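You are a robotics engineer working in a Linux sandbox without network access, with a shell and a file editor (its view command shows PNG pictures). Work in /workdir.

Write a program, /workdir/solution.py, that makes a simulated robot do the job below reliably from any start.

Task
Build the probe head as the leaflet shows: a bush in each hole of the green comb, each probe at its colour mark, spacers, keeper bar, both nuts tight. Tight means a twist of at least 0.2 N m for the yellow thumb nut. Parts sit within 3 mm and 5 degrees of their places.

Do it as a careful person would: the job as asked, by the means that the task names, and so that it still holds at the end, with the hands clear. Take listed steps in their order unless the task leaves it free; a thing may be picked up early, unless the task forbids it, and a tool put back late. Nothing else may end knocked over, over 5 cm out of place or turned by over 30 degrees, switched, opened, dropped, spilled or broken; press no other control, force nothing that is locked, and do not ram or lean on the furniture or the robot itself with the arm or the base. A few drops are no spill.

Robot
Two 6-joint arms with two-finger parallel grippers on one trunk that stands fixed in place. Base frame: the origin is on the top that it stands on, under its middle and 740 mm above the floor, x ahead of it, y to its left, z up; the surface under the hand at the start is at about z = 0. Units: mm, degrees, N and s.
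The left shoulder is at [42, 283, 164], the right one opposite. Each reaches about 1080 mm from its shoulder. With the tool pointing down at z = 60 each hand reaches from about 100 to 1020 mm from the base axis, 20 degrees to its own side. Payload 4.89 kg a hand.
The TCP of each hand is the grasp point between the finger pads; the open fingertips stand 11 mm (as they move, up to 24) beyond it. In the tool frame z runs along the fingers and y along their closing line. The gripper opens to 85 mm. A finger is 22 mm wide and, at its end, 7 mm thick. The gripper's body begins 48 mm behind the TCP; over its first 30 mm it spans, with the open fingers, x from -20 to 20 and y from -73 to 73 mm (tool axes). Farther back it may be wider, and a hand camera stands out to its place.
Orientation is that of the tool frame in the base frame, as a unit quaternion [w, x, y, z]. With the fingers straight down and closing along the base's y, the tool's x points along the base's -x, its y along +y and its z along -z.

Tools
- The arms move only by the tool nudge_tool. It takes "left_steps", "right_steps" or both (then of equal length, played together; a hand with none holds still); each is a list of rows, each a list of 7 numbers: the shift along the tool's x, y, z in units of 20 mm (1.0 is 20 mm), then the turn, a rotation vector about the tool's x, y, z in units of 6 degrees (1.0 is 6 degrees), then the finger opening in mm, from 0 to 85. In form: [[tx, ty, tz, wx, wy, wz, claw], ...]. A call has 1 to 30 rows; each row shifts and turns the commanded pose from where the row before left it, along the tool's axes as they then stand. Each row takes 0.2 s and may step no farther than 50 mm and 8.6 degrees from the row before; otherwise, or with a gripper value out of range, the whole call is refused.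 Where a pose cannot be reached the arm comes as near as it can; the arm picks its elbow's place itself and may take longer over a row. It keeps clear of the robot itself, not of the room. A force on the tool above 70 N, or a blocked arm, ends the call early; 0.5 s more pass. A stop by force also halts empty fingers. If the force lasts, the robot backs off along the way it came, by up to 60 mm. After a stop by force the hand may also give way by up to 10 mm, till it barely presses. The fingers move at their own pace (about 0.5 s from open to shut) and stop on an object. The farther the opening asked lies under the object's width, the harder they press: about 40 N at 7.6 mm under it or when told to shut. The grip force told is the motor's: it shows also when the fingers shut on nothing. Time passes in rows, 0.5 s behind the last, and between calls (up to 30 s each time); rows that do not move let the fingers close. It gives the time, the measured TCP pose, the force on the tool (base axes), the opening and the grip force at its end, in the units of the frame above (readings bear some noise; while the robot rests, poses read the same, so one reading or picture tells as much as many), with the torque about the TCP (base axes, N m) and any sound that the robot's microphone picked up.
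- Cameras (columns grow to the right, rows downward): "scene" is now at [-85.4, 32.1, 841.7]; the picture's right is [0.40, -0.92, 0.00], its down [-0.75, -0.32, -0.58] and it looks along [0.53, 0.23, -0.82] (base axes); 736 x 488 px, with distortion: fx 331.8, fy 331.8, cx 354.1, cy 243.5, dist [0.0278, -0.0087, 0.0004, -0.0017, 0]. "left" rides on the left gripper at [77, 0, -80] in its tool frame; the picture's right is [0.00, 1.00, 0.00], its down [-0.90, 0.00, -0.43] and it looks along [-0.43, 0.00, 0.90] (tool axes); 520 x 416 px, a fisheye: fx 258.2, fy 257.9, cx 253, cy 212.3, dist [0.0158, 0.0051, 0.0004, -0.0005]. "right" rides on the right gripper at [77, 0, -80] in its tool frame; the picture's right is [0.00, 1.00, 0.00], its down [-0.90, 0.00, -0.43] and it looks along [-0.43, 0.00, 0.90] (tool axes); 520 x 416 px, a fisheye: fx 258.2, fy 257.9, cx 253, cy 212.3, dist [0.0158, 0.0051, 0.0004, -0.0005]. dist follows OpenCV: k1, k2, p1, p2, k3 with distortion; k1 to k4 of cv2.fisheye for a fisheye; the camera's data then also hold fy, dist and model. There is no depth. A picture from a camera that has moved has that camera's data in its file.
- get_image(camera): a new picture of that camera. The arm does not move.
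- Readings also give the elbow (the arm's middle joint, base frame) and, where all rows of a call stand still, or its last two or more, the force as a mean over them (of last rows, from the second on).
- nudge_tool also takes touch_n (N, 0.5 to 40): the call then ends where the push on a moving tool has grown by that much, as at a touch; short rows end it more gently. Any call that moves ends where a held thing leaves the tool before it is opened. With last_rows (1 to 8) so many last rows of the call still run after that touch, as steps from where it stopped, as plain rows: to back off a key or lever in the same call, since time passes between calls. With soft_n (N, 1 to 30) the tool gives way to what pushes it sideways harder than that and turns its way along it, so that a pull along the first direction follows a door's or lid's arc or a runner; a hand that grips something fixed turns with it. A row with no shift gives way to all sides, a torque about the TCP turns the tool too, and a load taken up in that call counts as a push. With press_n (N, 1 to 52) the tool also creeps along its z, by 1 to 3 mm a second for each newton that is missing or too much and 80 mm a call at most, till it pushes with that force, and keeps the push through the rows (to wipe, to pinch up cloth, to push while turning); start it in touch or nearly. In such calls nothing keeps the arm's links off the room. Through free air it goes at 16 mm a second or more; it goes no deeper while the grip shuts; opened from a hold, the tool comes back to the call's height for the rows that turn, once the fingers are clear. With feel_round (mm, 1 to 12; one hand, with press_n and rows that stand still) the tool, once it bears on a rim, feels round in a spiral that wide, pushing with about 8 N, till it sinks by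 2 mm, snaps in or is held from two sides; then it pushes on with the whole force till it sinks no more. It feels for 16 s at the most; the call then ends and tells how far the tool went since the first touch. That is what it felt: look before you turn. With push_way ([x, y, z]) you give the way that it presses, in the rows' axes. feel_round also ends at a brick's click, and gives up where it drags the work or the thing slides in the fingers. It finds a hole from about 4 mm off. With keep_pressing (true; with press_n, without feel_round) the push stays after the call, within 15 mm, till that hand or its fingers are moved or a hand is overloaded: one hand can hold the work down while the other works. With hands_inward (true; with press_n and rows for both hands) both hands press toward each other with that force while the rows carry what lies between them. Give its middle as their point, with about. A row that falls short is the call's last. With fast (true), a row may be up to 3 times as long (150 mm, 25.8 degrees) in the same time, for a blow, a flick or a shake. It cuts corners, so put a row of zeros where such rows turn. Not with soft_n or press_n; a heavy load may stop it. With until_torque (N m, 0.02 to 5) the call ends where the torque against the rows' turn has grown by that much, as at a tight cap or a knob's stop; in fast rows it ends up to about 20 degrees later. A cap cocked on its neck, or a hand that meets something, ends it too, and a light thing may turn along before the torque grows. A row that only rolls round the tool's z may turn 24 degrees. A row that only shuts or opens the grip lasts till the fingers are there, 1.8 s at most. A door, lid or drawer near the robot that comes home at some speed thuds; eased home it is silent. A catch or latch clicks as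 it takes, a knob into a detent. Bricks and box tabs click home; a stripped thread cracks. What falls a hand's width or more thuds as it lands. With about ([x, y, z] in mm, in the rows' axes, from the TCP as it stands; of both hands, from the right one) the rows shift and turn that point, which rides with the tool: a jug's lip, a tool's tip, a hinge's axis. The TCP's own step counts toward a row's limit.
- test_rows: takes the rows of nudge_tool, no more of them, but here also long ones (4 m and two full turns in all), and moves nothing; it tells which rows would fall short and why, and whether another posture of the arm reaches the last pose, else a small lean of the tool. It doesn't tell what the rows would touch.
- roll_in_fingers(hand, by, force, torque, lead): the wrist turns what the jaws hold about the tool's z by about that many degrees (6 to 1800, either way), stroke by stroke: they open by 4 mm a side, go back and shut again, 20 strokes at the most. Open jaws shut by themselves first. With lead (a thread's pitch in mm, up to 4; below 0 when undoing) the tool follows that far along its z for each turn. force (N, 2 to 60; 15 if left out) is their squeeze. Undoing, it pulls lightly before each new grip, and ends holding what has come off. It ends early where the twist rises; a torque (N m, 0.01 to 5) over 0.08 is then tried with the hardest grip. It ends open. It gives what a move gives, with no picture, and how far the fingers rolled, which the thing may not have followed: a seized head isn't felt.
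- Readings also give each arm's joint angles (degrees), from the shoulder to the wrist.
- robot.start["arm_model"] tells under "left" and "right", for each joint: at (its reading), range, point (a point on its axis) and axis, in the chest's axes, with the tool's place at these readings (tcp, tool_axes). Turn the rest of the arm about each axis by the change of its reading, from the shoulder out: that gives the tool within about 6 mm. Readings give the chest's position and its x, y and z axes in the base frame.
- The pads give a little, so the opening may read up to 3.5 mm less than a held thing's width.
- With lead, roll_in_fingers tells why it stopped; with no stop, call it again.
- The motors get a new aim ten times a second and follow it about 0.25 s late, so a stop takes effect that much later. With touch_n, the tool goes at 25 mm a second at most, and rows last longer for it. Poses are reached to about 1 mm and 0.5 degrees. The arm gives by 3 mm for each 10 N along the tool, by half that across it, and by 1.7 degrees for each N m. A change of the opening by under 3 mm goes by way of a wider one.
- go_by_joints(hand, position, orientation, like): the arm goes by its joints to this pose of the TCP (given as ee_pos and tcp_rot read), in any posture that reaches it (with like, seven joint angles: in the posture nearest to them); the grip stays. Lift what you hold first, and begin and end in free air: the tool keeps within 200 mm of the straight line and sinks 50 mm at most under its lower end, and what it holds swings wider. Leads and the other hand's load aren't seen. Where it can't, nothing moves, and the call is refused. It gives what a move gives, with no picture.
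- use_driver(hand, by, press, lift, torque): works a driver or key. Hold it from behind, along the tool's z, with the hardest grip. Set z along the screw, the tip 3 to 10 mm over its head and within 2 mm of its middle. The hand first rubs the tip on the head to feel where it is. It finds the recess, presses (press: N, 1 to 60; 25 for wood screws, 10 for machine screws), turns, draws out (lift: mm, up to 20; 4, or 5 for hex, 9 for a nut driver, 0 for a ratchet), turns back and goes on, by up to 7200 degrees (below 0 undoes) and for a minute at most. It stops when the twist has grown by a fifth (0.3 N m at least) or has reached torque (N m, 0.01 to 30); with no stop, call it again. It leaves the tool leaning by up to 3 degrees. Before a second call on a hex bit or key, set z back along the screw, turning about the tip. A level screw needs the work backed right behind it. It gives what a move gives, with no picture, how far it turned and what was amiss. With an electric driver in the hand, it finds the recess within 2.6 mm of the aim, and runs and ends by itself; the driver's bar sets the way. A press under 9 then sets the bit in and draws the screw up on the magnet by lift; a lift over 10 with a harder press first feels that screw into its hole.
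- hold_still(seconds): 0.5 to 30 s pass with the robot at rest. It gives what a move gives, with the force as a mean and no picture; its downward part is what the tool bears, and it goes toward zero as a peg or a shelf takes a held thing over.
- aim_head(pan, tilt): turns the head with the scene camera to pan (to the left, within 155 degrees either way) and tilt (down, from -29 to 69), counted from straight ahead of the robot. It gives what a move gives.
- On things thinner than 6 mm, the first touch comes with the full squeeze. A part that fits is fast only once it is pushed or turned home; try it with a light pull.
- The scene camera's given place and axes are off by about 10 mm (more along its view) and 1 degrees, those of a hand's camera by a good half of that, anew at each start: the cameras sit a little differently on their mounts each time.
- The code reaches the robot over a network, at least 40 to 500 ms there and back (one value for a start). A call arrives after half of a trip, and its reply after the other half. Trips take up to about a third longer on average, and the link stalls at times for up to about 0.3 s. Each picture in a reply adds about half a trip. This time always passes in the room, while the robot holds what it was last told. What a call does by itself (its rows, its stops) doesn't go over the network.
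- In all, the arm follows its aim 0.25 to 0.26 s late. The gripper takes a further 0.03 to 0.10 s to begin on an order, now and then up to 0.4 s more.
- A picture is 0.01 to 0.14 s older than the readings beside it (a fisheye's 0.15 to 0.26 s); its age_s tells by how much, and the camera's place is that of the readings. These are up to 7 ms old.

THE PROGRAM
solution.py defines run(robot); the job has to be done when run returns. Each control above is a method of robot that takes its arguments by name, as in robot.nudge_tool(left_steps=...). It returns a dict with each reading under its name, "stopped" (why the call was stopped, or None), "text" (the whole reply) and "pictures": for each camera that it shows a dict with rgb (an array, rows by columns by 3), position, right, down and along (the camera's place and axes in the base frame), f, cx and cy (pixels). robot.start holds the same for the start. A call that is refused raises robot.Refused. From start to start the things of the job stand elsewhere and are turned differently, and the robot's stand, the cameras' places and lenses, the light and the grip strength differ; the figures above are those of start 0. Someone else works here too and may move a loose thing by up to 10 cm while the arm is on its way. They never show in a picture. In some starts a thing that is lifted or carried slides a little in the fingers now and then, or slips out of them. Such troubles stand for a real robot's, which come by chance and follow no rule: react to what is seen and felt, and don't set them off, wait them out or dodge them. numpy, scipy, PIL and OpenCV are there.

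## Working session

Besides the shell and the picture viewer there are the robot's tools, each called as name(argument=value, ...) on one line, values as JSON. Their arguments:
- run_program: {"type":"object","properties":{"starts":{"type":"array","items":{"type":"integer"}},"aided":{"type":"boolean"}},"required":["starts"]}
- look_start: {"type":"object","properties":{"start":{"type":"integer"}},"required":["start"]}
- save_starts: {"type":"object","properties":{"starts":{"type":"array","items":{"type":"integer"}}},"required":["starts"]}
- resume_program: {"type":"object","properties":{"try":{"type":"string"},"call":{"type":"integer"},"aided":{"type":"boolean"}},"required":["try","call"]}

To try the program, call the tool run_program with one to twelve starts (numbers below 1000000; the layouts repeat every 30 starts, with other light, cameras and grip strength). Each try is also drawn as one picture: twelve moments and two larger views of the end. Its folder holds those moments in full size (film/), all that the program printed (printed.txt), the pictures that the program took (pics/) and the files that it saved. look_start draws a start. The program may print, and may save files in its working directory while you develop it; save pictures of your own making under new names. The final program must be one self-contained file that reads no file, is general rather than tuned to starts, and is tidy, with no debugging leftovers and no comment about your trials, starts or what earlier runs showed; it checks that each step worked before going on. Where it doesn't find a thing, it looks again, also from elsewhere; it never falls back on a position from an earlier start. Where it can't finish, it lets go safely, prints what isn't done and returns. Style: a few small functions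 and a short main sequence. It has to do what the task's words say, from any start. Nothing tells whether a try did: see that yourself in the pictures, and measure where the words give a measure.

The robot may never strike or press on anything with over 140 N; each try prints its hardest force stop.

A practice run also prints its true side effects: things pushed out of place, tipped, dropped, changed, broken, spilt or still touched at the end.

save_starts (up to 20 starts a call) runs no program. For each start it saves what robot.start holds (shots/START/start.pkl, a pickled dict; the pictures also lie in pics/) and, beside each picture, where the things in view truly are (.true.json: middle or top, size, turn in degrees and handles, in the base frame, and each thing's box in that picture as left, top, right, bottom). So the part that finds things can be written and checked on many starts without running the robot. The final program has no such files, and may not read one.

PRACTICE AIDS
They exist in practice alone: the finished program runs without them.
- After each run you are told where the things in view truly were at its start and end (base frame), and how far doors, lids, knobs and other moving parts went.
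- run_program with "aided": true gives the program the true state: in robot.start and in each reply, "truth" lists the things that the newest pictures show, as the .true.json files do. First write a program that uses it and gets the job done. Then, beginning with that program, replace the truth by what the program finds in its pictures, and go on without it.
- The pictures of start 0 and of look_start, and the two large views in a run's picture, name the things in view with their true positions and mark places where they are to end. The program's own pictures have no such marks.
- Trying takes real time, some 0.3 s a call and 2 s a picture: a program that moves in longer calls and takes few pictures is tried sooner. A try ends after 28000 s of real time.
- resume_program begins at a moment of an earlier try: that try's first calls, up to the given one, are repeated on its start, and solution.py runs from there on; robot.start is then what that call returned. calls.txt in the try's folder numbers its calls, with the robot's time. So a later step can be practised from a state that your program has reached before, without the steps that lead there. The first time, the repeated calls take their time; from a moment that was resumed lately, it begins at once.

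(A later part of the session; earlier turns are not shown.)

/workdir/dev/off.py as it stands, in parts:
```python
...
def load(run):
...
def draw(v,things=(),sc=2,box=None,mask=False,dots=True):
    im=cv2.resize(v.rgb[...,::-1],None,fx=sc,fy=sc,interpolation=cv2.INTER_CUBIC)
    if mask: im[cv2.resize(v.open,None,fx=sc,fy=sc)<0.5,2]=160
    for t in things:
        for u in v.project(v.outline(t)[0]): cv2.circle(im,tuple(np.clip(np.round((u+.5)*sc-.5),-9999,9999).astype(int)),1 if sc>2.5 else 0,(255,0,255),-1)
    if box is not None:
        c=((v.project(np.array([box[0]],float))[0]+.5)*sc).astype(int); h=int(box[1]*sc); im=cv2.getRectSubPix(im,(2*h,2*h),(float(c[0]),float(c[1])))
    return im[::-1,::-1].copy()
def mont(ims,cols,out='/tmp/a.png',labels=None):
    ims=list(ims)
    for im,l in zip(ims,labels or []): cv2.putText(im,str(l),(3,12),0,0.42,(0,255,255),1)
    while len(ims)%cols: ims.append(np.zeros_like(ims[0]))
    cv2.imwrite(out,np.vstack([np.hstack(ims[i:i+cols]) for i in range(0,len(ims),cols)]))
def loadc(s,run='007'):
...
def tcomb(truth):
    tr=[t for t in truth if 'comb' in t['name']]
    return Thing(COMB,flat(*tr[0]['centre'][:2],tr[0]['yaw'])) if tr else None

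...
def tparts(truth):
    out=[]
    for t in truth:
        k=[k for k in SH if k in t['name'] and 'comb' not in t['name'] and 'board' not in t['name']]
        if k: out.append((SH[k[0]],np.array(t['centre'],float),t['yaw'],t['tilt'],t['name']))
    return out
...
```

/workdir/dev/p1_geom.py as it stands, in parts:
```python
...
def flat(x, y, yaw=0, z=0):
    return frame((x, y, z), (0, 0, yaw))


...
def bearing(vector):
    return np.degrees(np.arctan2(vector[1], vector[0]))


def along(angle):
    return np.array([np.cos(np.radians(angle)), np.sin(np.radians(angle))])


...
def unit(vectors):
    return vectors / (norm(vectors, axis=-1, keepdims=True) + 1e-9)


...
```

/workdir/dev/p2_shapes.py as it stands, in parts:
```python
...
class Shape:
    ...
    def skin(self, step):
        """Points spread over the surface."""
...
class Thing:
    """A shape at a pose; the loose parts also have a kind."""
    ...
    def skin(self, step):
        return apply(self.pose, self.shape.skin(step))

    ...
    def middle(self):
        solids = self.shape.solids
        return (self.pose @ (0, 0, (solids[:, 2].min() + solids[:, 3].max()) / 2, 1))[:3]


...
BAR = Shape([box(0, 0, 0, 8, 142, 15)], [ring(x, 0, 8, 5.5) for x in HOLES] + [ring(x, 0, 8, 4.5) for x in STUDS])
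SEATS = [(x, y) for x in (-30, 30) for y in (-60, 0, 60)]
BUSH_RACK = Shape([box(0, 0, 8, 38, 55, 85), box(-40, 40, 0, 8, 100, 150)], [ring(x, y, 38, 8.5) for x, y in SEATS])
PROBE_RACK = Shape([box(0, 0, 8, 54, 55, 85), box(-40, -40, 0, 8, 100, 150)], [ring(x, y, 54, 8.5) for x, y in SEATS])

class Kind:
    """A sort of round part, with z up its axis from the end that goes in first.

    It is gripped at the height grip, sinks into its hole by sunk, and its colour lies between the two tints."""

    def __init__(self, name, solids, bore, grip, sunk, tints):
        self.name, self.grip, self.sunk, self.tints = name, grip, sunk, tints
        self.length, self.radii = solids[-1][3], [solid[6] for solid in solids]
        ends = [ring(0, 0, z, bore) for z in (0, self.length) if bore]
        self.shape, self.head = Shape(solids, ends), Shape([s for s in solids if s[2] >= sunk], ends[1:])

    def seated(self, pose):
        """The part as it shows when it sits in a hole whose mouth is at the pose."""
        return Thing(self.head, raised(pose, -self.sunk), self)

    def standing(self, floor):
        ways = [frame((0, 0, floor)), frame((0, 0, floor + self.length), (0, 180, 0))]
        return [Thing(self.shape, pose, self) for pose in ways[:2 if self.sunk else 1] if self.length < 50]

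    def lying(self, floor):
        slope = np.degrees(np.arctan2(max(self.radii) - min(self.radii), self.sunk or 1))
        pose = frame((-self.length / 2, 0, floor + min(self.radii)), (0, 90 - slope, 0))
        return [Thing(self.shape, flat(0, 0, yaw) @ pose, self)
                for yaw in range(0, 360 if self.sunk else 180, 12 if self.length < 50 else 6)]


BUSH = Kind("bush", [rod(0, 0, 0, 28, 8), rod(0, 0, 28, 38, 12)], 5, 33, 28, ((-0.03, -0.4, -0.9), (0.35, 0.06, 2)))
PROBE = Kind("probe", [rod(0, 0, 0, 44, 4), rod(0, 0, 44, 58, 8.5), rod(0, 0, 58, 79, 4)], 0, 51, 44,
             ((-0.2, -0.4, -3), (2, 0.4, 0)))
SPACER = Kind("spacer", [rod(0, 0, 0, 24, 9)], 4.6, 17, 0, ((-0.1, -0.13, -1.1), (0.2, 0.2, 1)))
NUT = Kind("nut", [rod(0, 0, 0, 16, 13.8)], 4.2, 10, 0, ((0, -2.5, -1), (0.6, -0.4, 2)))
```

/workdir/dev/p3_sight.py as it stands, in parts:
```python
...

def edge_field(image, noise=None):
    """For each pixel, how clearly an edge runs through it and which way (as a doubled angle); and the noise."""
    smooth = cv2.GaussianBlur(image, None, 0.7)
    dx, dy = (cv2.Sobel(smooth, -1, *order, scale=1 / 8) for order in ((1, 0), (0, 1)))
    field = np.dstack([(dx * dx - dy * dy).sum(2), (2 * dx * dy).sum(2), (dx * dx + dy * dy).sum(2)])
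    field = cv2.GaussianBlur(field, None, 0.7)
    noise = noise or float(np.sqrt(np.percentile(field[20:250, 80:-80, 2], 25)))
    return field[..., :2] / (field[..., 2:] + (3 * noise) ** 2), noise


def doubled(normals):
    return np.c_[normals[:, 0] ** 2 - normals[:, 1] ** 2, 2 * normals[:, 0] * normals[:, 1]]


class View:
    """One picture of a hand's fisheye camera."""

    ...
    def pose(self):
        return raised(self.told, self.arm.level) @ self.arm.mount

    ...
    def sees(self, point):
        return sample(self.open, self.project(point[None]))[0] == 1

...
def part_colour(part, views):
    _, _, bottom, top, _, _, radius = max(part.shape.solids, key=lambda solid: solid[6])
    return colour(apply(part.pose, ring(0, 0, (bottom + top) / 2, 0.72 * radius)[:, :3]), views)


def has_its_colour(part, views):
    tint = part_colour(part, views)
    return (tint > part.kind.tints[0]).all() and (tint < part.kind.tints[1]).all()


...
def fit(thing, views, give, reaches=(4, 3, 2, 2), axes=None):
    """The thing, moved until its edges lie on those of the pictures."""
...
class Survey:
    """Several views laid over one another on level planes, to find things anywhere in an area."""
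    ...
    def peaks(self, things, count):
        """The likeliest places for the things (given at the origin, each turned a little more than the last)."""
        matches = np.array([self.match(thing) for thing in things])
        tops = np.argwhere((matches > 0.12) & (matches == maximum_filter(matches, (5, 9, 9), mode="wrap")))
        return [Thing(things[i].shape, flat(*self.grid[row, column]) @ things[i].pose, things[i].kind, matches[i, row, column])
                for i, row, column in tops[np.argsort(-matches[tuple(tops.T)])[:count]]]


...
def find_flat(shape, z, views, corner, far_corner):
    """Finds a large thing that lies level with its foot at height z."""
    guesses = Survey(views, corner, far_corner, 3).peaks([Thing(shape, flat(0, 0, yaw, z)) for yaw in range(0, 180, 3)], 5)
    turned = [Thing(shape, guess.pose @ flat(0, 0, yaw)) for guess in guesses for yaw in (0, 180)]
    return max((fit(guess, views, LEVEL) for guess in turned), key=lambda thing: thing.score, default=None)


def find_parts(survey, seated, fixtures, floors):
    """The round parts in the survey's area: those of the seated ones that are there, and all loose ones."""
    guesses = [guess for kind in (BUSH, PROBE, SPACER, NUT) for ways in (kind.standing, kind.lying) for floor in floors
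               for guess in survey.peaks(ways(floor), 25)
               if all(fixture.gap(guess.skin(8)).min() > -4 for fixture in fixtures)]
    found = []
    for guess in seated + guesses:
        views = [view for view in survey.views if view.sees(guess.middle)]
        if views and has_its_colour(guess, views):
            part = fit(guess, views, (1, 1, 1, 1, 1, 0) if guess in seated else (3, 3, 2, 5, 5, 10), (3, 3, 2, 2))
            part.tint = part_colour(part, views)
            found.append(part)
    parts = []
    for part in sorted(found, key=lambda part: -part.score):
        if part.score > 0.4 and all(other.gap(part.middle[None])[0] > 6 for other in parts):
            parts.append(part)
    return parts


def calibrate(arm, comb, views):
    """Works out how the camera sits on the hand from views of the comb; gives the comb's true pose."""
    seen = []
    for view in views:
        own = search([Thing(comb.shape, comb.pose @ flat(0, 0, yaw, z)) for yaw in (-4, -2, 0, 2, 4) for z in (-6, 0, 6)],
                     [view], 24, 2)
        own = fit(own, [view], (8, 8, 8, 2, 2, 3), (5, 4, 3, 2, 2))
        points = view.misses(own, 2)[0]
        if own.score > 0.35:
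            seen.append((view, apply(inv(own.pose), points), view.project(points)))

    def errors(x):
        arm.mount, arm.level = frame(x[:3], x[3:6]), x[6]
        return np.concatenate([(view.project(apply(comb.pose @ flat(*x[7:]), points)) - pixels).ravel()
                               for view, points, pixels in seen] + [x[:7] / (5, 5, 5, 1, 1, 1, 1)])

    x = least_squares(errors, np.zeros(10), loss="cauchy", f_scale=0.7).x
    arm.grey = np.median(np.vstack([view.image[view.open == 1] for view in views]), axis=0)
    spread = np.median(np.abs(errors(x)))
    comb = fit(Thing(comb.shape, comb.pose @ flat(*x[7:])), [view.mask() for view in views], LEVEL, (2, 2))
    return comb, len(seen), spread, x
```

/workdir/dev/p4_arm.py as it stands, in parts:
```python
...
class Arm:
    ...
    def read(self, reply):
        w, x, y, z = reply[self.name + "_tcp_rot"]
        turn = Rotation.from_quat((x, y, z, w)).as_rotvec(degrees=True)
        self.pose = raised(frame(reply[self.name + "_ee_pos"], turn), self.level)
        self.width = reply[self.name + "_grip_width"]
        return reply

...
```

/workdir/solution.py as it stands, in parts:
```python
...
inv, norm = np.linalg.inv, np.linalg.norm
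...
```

View /tmp/a.png

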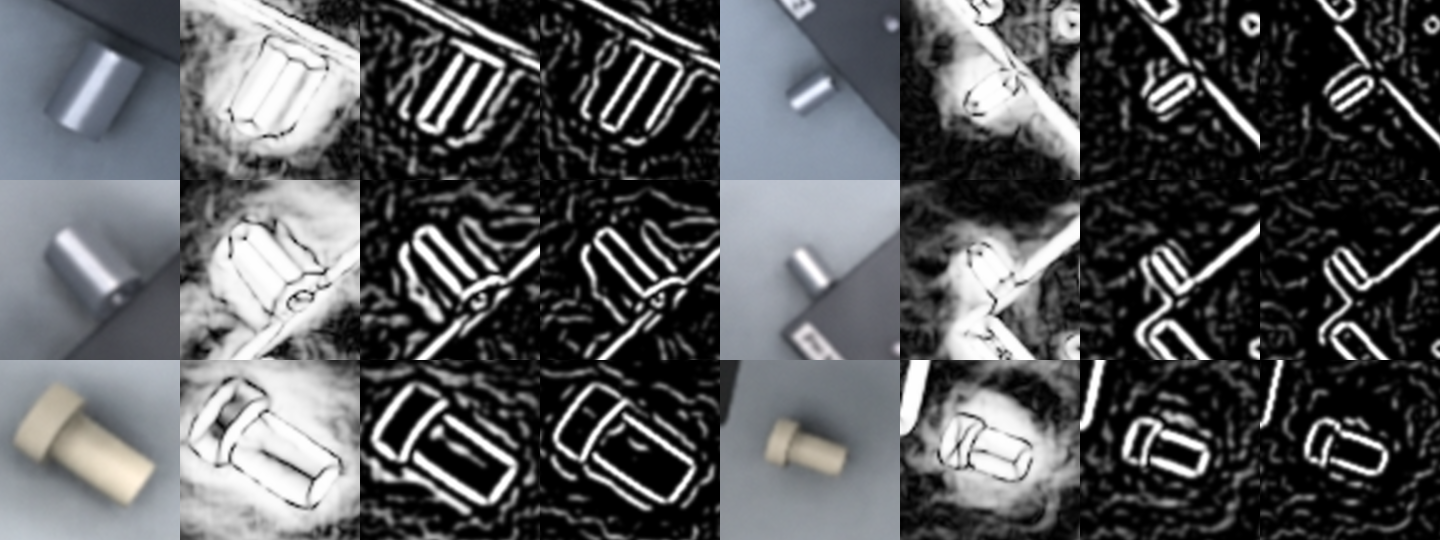

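```bash
cd /workdir; python - <<'E'
s=open('dev/p3_sight.py').read()
a=s.index('def edge_field'); b=s.index('def doubled')
s=s[:a]+'''def edge_field(image, noise=None):
    """For each pixel, how clearly a sharp edge runs through it and which way (as a doubled angle); and the noise."""
    smooth = cv2.GaussianBlur(image, None, 0.7)
    dx, dy = (cv2.Sobel(smooth, -1, *order, scale=1 / 8) for order in ((1, 0), (0, 1)))
    field = np.dstack([(dx * dx - dy * dy).sum(2), (2 * dx * dy).sum(2), (dx * dx + dy * dy).sum(2)])
    field = cv2.GaussianBlur(field, None, 0.6)
    slope = np.sqrt(field[..., 2]) + 1e-6
    noise = noise or float(np.percentile(slope[20:250, 80:-80], 25))
    ridge = (slope - cv2.GaussianBlur(slope, None, 2)).clip(0)
    weight = (1 - MIX) * 1.2 * ridge / (ridge + noise) + MIX * slope ** 2 / (slope ** 2 + 9 * noise ** 2)
    return cv2.GaussianBlur(field[..., :2] * (weight / slope ** 2)[..., None], None, 0.8), noise

MIX = 0.0


'''+s[b:]
a=s.index('def find_parts'); b=s.index('def calibrate')
s=s[:a]+'''def rests_on(part, fixtures, floor):
    gap = min(fixture.gap(part.skin(8)).min() for fixture in fixtures)
    return gap > -4 and (floor == 0 or gap < 3)


def find_parts(survey, seated, fixtures, floors):
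    """The round parts in the survey's area: those of the seated ones that are there, and all loose ones."""
    guesses = [guess for kind in (BUSH, PROBE, SPACER, NUT) for ways in (kind.standing, kind.lying) for floor in floors
               if ways(floor) for guess in survey.peaks(ways(floor), 40) if rests_on(guess, fixtures, floor)]
    found = []
    for guess in seated + guesses:
        views = [view for view in survey.views if view.sees(guess.middle)]
        if views and has_its_colour(guess, views):
            part = fit(guess, views, (1, 1, 1, 1, 1, 0) if guess in seated else (3, 3, 2, 5, 5, 10), (3, 3, 2, 2))
            part.tint = part_colour(part, views)
            found.append(part)
    parts = []
    for part in sorted(found, key=lambda part: -part.score):
        if part.score > 0.3 and all(other.gap(part.middle[None])[0] > 6 for other in parts):
            parts.append(part)
    return parts


'''+s[b:]
open('dev/p3_sight.py','w').write(s)
s=open('dev/p2_shapes.py').read()
s=s.replace('''class Kind:''','''class Gleaming(Shape):
    """A bright rod that lies with its -x side up: it shows a streak where it mirrors the light from above."""

    def edges(self, eye):
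        points, tangents = super().edges(eye)
        _, _, bottom, top, _, _, radius = self.solids[0]
        mirror = bearing(unit(eye[:2]) + (-1, 0))
        streak = [(*radius * along(mirror + side), z) for side in (-GL, GL) for z in np.linspace(bottom + 2, top - 2, 12)]
        return np.vstack([points, streak]), np.vstack([tangents, np.tile((0, 0, 1), (len(streak), 1))])

GL = 16


class Kind:''')
s=s.replace('''        return [Thing(self.shape, flat(0, 0, yaw) @ pose, self)
                for yaw''','''        shape = Gleaming(self.shape.solids, self.shape.drawn) if self is SPACER else self.shape
        return [Thing(shape, flat(0, 0, yaw) @ pose, self)
                for yaw''')
open('dev/p2_shapes.py','w').write(s)
E
cat > dev/t_survey.py <<'E'
exec(open('/workdir/dev/off.py').read())
MIX=float(sys.argv[1])
rows=[];ims=[];lab=[]
for s in (0,1,5,6,10,12,16,3):
    arms,views,log=loadc(s); truth={}
    for r in log:
        for p in tparts(r[2].get('truth') or []): truth[p[0].name,tuple(p[1])]=p
    truth=list(truth.values())
    for n,rack,kind,area in (('right',PROBE_RACK,PROBE,((60,-470),(480,150))),('left',BUSH_RACK,BUSH,((150,150),(560,730)))):
        vs=[v for v in views if v.tag=='survey' and v.arm.name==n]
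        vs=[v for i,v in enumerate(vs) if all(norm(v.pose[:3,3]-w.pose[:3,3])>20 for w in vs[:i])]
        if n=='right' and len(vs)<4: vs+=views[:1]
        r=find_flat(rack,0,vs,*area); fx=[r,tcomb([v for v in views if v.tag=='calib' and v.arm.name==n][0].truth)]
        if n=='left': fx.append(find_flat(BAR,18,vs,*area))
        t=time.time(); ps=find_parts(Survey(vs,*area),[kind.seated(r.pose@flat(x,y,0,rack.solids[0,3])) for x,y in SEATS],fx,(0,8)); out=[]
        for f in ps:
            d=min([(norm((f.pose@(0,0,f.kind.length/2,1))[:3]-p[1])) for p in truth if p[0] is f.kind]+[99])
            tag='' if d<5 or (f.kind is NUT and f.score>.5) else '!'; tilt=np.degrees(np.arccos(f.pose[2,2]))
            out.append('%s%s%s%d'%(tag,f.kind.name[0],'L' if tilt>45 else '',100*f.score)); rows.append((f.kind.name,tag,*f.tint))
            if (tag and f.score>.4) or (not tag and tilt>45):
                v=max(vs,key=lambda v:v.sees(f.middle)*unit(v.pose[:3,3]-f.middle)[2]); ims.append(draw(v,[f],3,(f.middle,25))); lab.append(f'{s} '+out[-1])
        miss=[(p[0].name,p[1],p[3]) for p in truth if (p[1][1]<150)==(n=='right') and not any(f.kind is p[0] and norm((f.pose@(0,0,f.kind.length/2,1))[:3]-p[1])<5 for f in ps)]
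        print(s,n[0],'%.0fs %.2f'%(time.time()-t,r.score),' '.join(out[:16]),'MISS',[m for m in miss if m[0]!="probe"],sum(m[0]=="probe" for m in miss))
mont(ims[:30],10,'/tmp/a%s.png'%sys.argv[1],labels=lab)
E
export OMP_NUM_THREADS=1 OPENBLAS_NUM_THREADS=1; (python dev/t_survey.py 0 > /tmp/s0.txt 2>&1 &  python dev/t_survey.py 0.4 > /tmp/s4.txt 2>&1; wait); cat /tmp/s0.txt; echo; cat /tmp/s4.txt
```

```text
0 r 20s 0.70 n73 n71 s58 s55 p53 p52 p51 p51 p50 p47 MISS [] 0
0 l 21s 0.76 b78 b76 b73 b66 b57 b57 !sL31 !s31 !s31 !s31 !s31 !s30 !s30 !bL30 MISS [] 0
1 r 16s 0.68 n75 n69 s61 s52 p52 p49 p48 p48 p47 p44 MISS [] 0
1 l 21s 0.87 b77 b69 b69 b57 bL53 bL46 MISS [] 0
5 r 24s 0.64 n75 n65 p50 s49 p49 p44 p42 p42 p40 sL39 MISS [] 0
5 l 22s 0.69 b81 b79 b77 b74 b62 b49 !bL31 !s31 !s31 !bL30 !s30 MISS [] 0
6 r 19s 0.71 n68 n68 s59 p52 p50 p48 p48 s47 p47 p45 MISS [] 0
6 l 20s 0.73 b70 b70 b68 b64 b61 b59 !sL31 !s30 MISS [] 0
10 r 20s 0.65 n64 s57 n52 p51 s50 p47 p40 p35 p34 p33 MISS [] 0
10 l 18s 0.80 b77 b74 b69 b63 b52 bL38 !s31 !s30 !s30 !s30 !s30 MISS [] 0
12 r 15s 0.69 n61 n60 s54 p51 p50 !nL46 p44 sL39 p34 p34 p34 MISS [] 0
12 l 20s 0.80 b76 b73 b69 b62 b56 b51 !bL31 !s31 !s31 !bL31 !s30 !s30 !s30 MISS [] 0
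16 r 21s 0.68 n75 n70 s58 s53 p51 p50 p50 p47 p46 p45 MISS [] 0
16 l 18s 0.79 b74 b72 b65 b51 bL50 b36 !bL33 !sL31 !s31 !s30 !s30 !s30 MISS [] 0
3 r 14s 0.74 n75 n70 p53 p52 p50 s48 p48 s44 p41 !nL39 !sL37 p35 !sL31 MISS [] 0
3 l 17s 0.75 b80 b77 b77 b66 b58 b54 !sL31 !s31 !bL30 !s30 !s30 !s30 MISS [] 0

0 r 22s 0.71 n76 n74 s63 s62 p55 p55 p54 p54 p54 p51 MISS [] 0
0 l 19s 0.78 b81 b80 b77 b69 b61 b60 !s41 !s40 !s40 !s40 !s38 !s36 !sL36 !sL36 !s35 !sL31 MISS [] 0
1 r 17s 0.70 n77 n71 s66 s59 p56 p52 p51 p51 p51 p50 MISS [] 0
1 l 22s 0.87 b80 b71 b71 b60 bL55 !sL38 !s36 !s36 !s36 !s36 !s35 !s33 !sL33 !bL30 !sL30 MISS [('bush', array([418., 280.,  10.]), 82)] 0
5 r 26s 0.67 n77 n71 s57 p53 p52 sL47 p47 p46 p46 p43 MISS [] 0
5 l 21s 0.73 b83 b81 b80 b78 b66 b53 !s41 !s40 !s40 !s39 !s38 !s34 !s32 !sL30 MISS [] 0
6 r 21s 0.71 n72 n71 s65 s56 p55 p54 p52 p52 p51 p48 !sL30 MISS [] 0
6 l 18s 0.76 b75 b75 b73 b69 b66 b63 !s39 !s37 !s36 !s36 !s35 !s34 !s30 MISS [] 0
10 r 19s 0.68 n67 s61 n57 s57 p55 p52 p44 p37 p36 p34 MISS [] 0
10 l 16s 0.82 b80 b78 b72 b66 b57 bL47 !s42 !s40 !s40 !s40 !s40 !s39 !bL31 MISS [] 0
12 r 15s 0.71 n66 n64 s61 p54 p53 !nL49 p47 sL45 p37 p36 p36 !bL33 !bL30 MISS [] 0
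12 l 20s 0.81 b80 b76 b71 b64 b59 b55 !s41 !s41 !s40 !s40 !s40 !s40 !s33 !bL32 !sL32 !sL32 MISS [] 0
16 r 20s 0.70 n77 n73 s63 s60 p54 p53 p53 p50 p50 p48 MISS [] 0
16 l 18s 0.81 b78 b76 b68 b54 bL53 b40 !s40 !s39 !s39 !s37 !s34 !s32 !bL32 !sL31 MISS [] 0
3 r 14s 0.76 n77 n71 p57 s56 p55 p54 p52 s52 p44 !nL41 !sL38 p37 !s37 !sL35 MISS [] 0
3 l 17s 0.78 b82 b80 b80 b66 b61 b58 !s38 !s38 !s38 !s38 !s38 !s36 !s34 !sL33 !sL31 !bL30 MISS [] 0
```

View /tmp/a0.png

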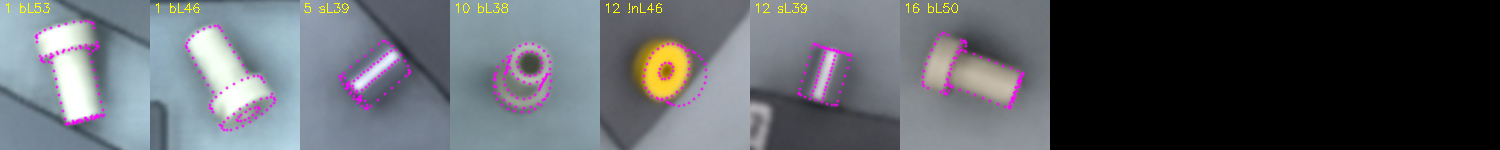

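```bash
cd /workdir; python - <<'E'
import pickle
s=pickle.load(open('shots/0/start.pkl','rb'))
for n in ('left','right'):
    m=s['arm_model'][n]; print(n,m['range'],m['at'])
import json,glob
for i in range(20):
    t=[]
    for f in glob.glob(f'shots/{i}/pics/*.true.json'): t+=json.load(open(f))['things']
    g=lambda k:[x for x in t if k in x['name']]
    c=g('comb')[0]; b=g('bar'); p=g('black contact')
    print(i,'comb',c['centre'][:2],c['yaw'],'bar',b[0]['centre'][:2] if b else None,'rack x',p[0]['centre'][0]-30 if p else None, 'odd',sorted({(x['name'].split()[-1],*x['centre'][:2],x['tilt']) for x in t if x['tilt']>1}))
E
```

```text
left [[-170.0, 170.0], [-95.0, 112.0], [0.0, 0.0], [2.0, 164.0], [-66.0, 273.0], [-170.0, 170.0], [-175.0, 175.0]] [7.4, 4.13, 0.0, 84.36, 88.5, 89.98, 7.41]
right [[-170.0, 170.0], [-95.0, 112.0], [0.0, 0.0], [2.0, 164.0], [-66.0, 273.0], [-170.0, 170.0], [-175.0, 175.0]] [4.94, 2.31, 0.0, 91.29, 93.6, 90.0, 4.94]
0 comb [255.0, 216.0] -49.0 bar [298.0, 555.0] rack x 398.0 odd []
1 comb [244.0, 66.0] -8.0 bar [248.0, 455.0] rack x 348.0 odd [('bush', 418.0, 280.0, 82), ('bush', 426.0, 538.0, 82)]
2 comb [306.0, 264.0] -5.0 bar [298.0, 555.0] rack x 398.0 odd []
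3 comb [288.0, 232.0] 6.0 bar [298.0, 505.0] rack x 398.0 odd []
4 comb [262.0, 197.0] 175.0 bar [298.0, 455.0] rack x 398.0 odd []
5 comb [329.0, 218.0] -102.0 bar [298.0, 555.0] rack x 398.0 odd [('bush', 461.0, 568.0, 3), ('spacer', 241.0, -71.0, 90)]
6 comb [135.0, 131.0] -9.0 bar [198.0, 455.0] rack x 298.0 odd []
7 comb [286.0, 76.0] -2.0 bar [298.0, 455.0] rack x 398.0 odd []
8 comb [221.0, 165.0] 168.0 bar [298.0, 505.0] rack x 398.0 odd []
9 comb [208.0, 220.0] 44.0 bar [298.0, 555.0] rack x 398.0 odd [('spacer', 246.0, -4.0, 90)]
10 comb [247.0, 152.0] -148.0 bar [298.0, 455.0] rack x 398.0 odd [('bush', 391.0, 508.0, 2), ('bush', 431.0, 243.0, 180)]
11 comb [261.0, 188.0] -12.0 bar [290.0, 550.0] rack x 398.0 odd [('bush', 344.0, 413.0, 7), ('bush', 409.0, 372.0, 82)]
12 comb [274.0, 176.0] 173.0 bar [298.0, 455.0] rack x 398.0 odd [('spacer', 294.0, -42.0, 90)]
13 comb [269.0, 194.0] -172.0 bar [298.0, 555.0] rack x 398.0 odd [('bush', 462.0, 453.0, 2)]
14 comb [223.0, 155.0] 164.0 bar [293.0, 546.0] rack x 398.0 odd [('bush', 457.0, 479.0, 7)]
15 comb [314.0, 265.0] -120.0 bar [292.0, 609.0] rack x 398.0 odd []
16 comb [258.0, 252.0] 138.0 bar [298.0, 605.0] rack x 398.0 odd [('bush', 397.0, 356.0, 82)]
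17 comb [263.0, 179.0] -170.0 bar [298.0, 555.0] rack x 398.0 odd []
18 comb [317.0, 76.0] -152.0 bar [298.0, 455.0] rack x 398.0 odd [('spacer', 237.0, -119.0, 90)]
19 comb [198.0, 168.0] -145.0 bar [298.0, 505.0] rack x 398.0 odd [('bush', 462.0, 461.0, 3), ('bush', 472.0, 343.0, 96)]
```

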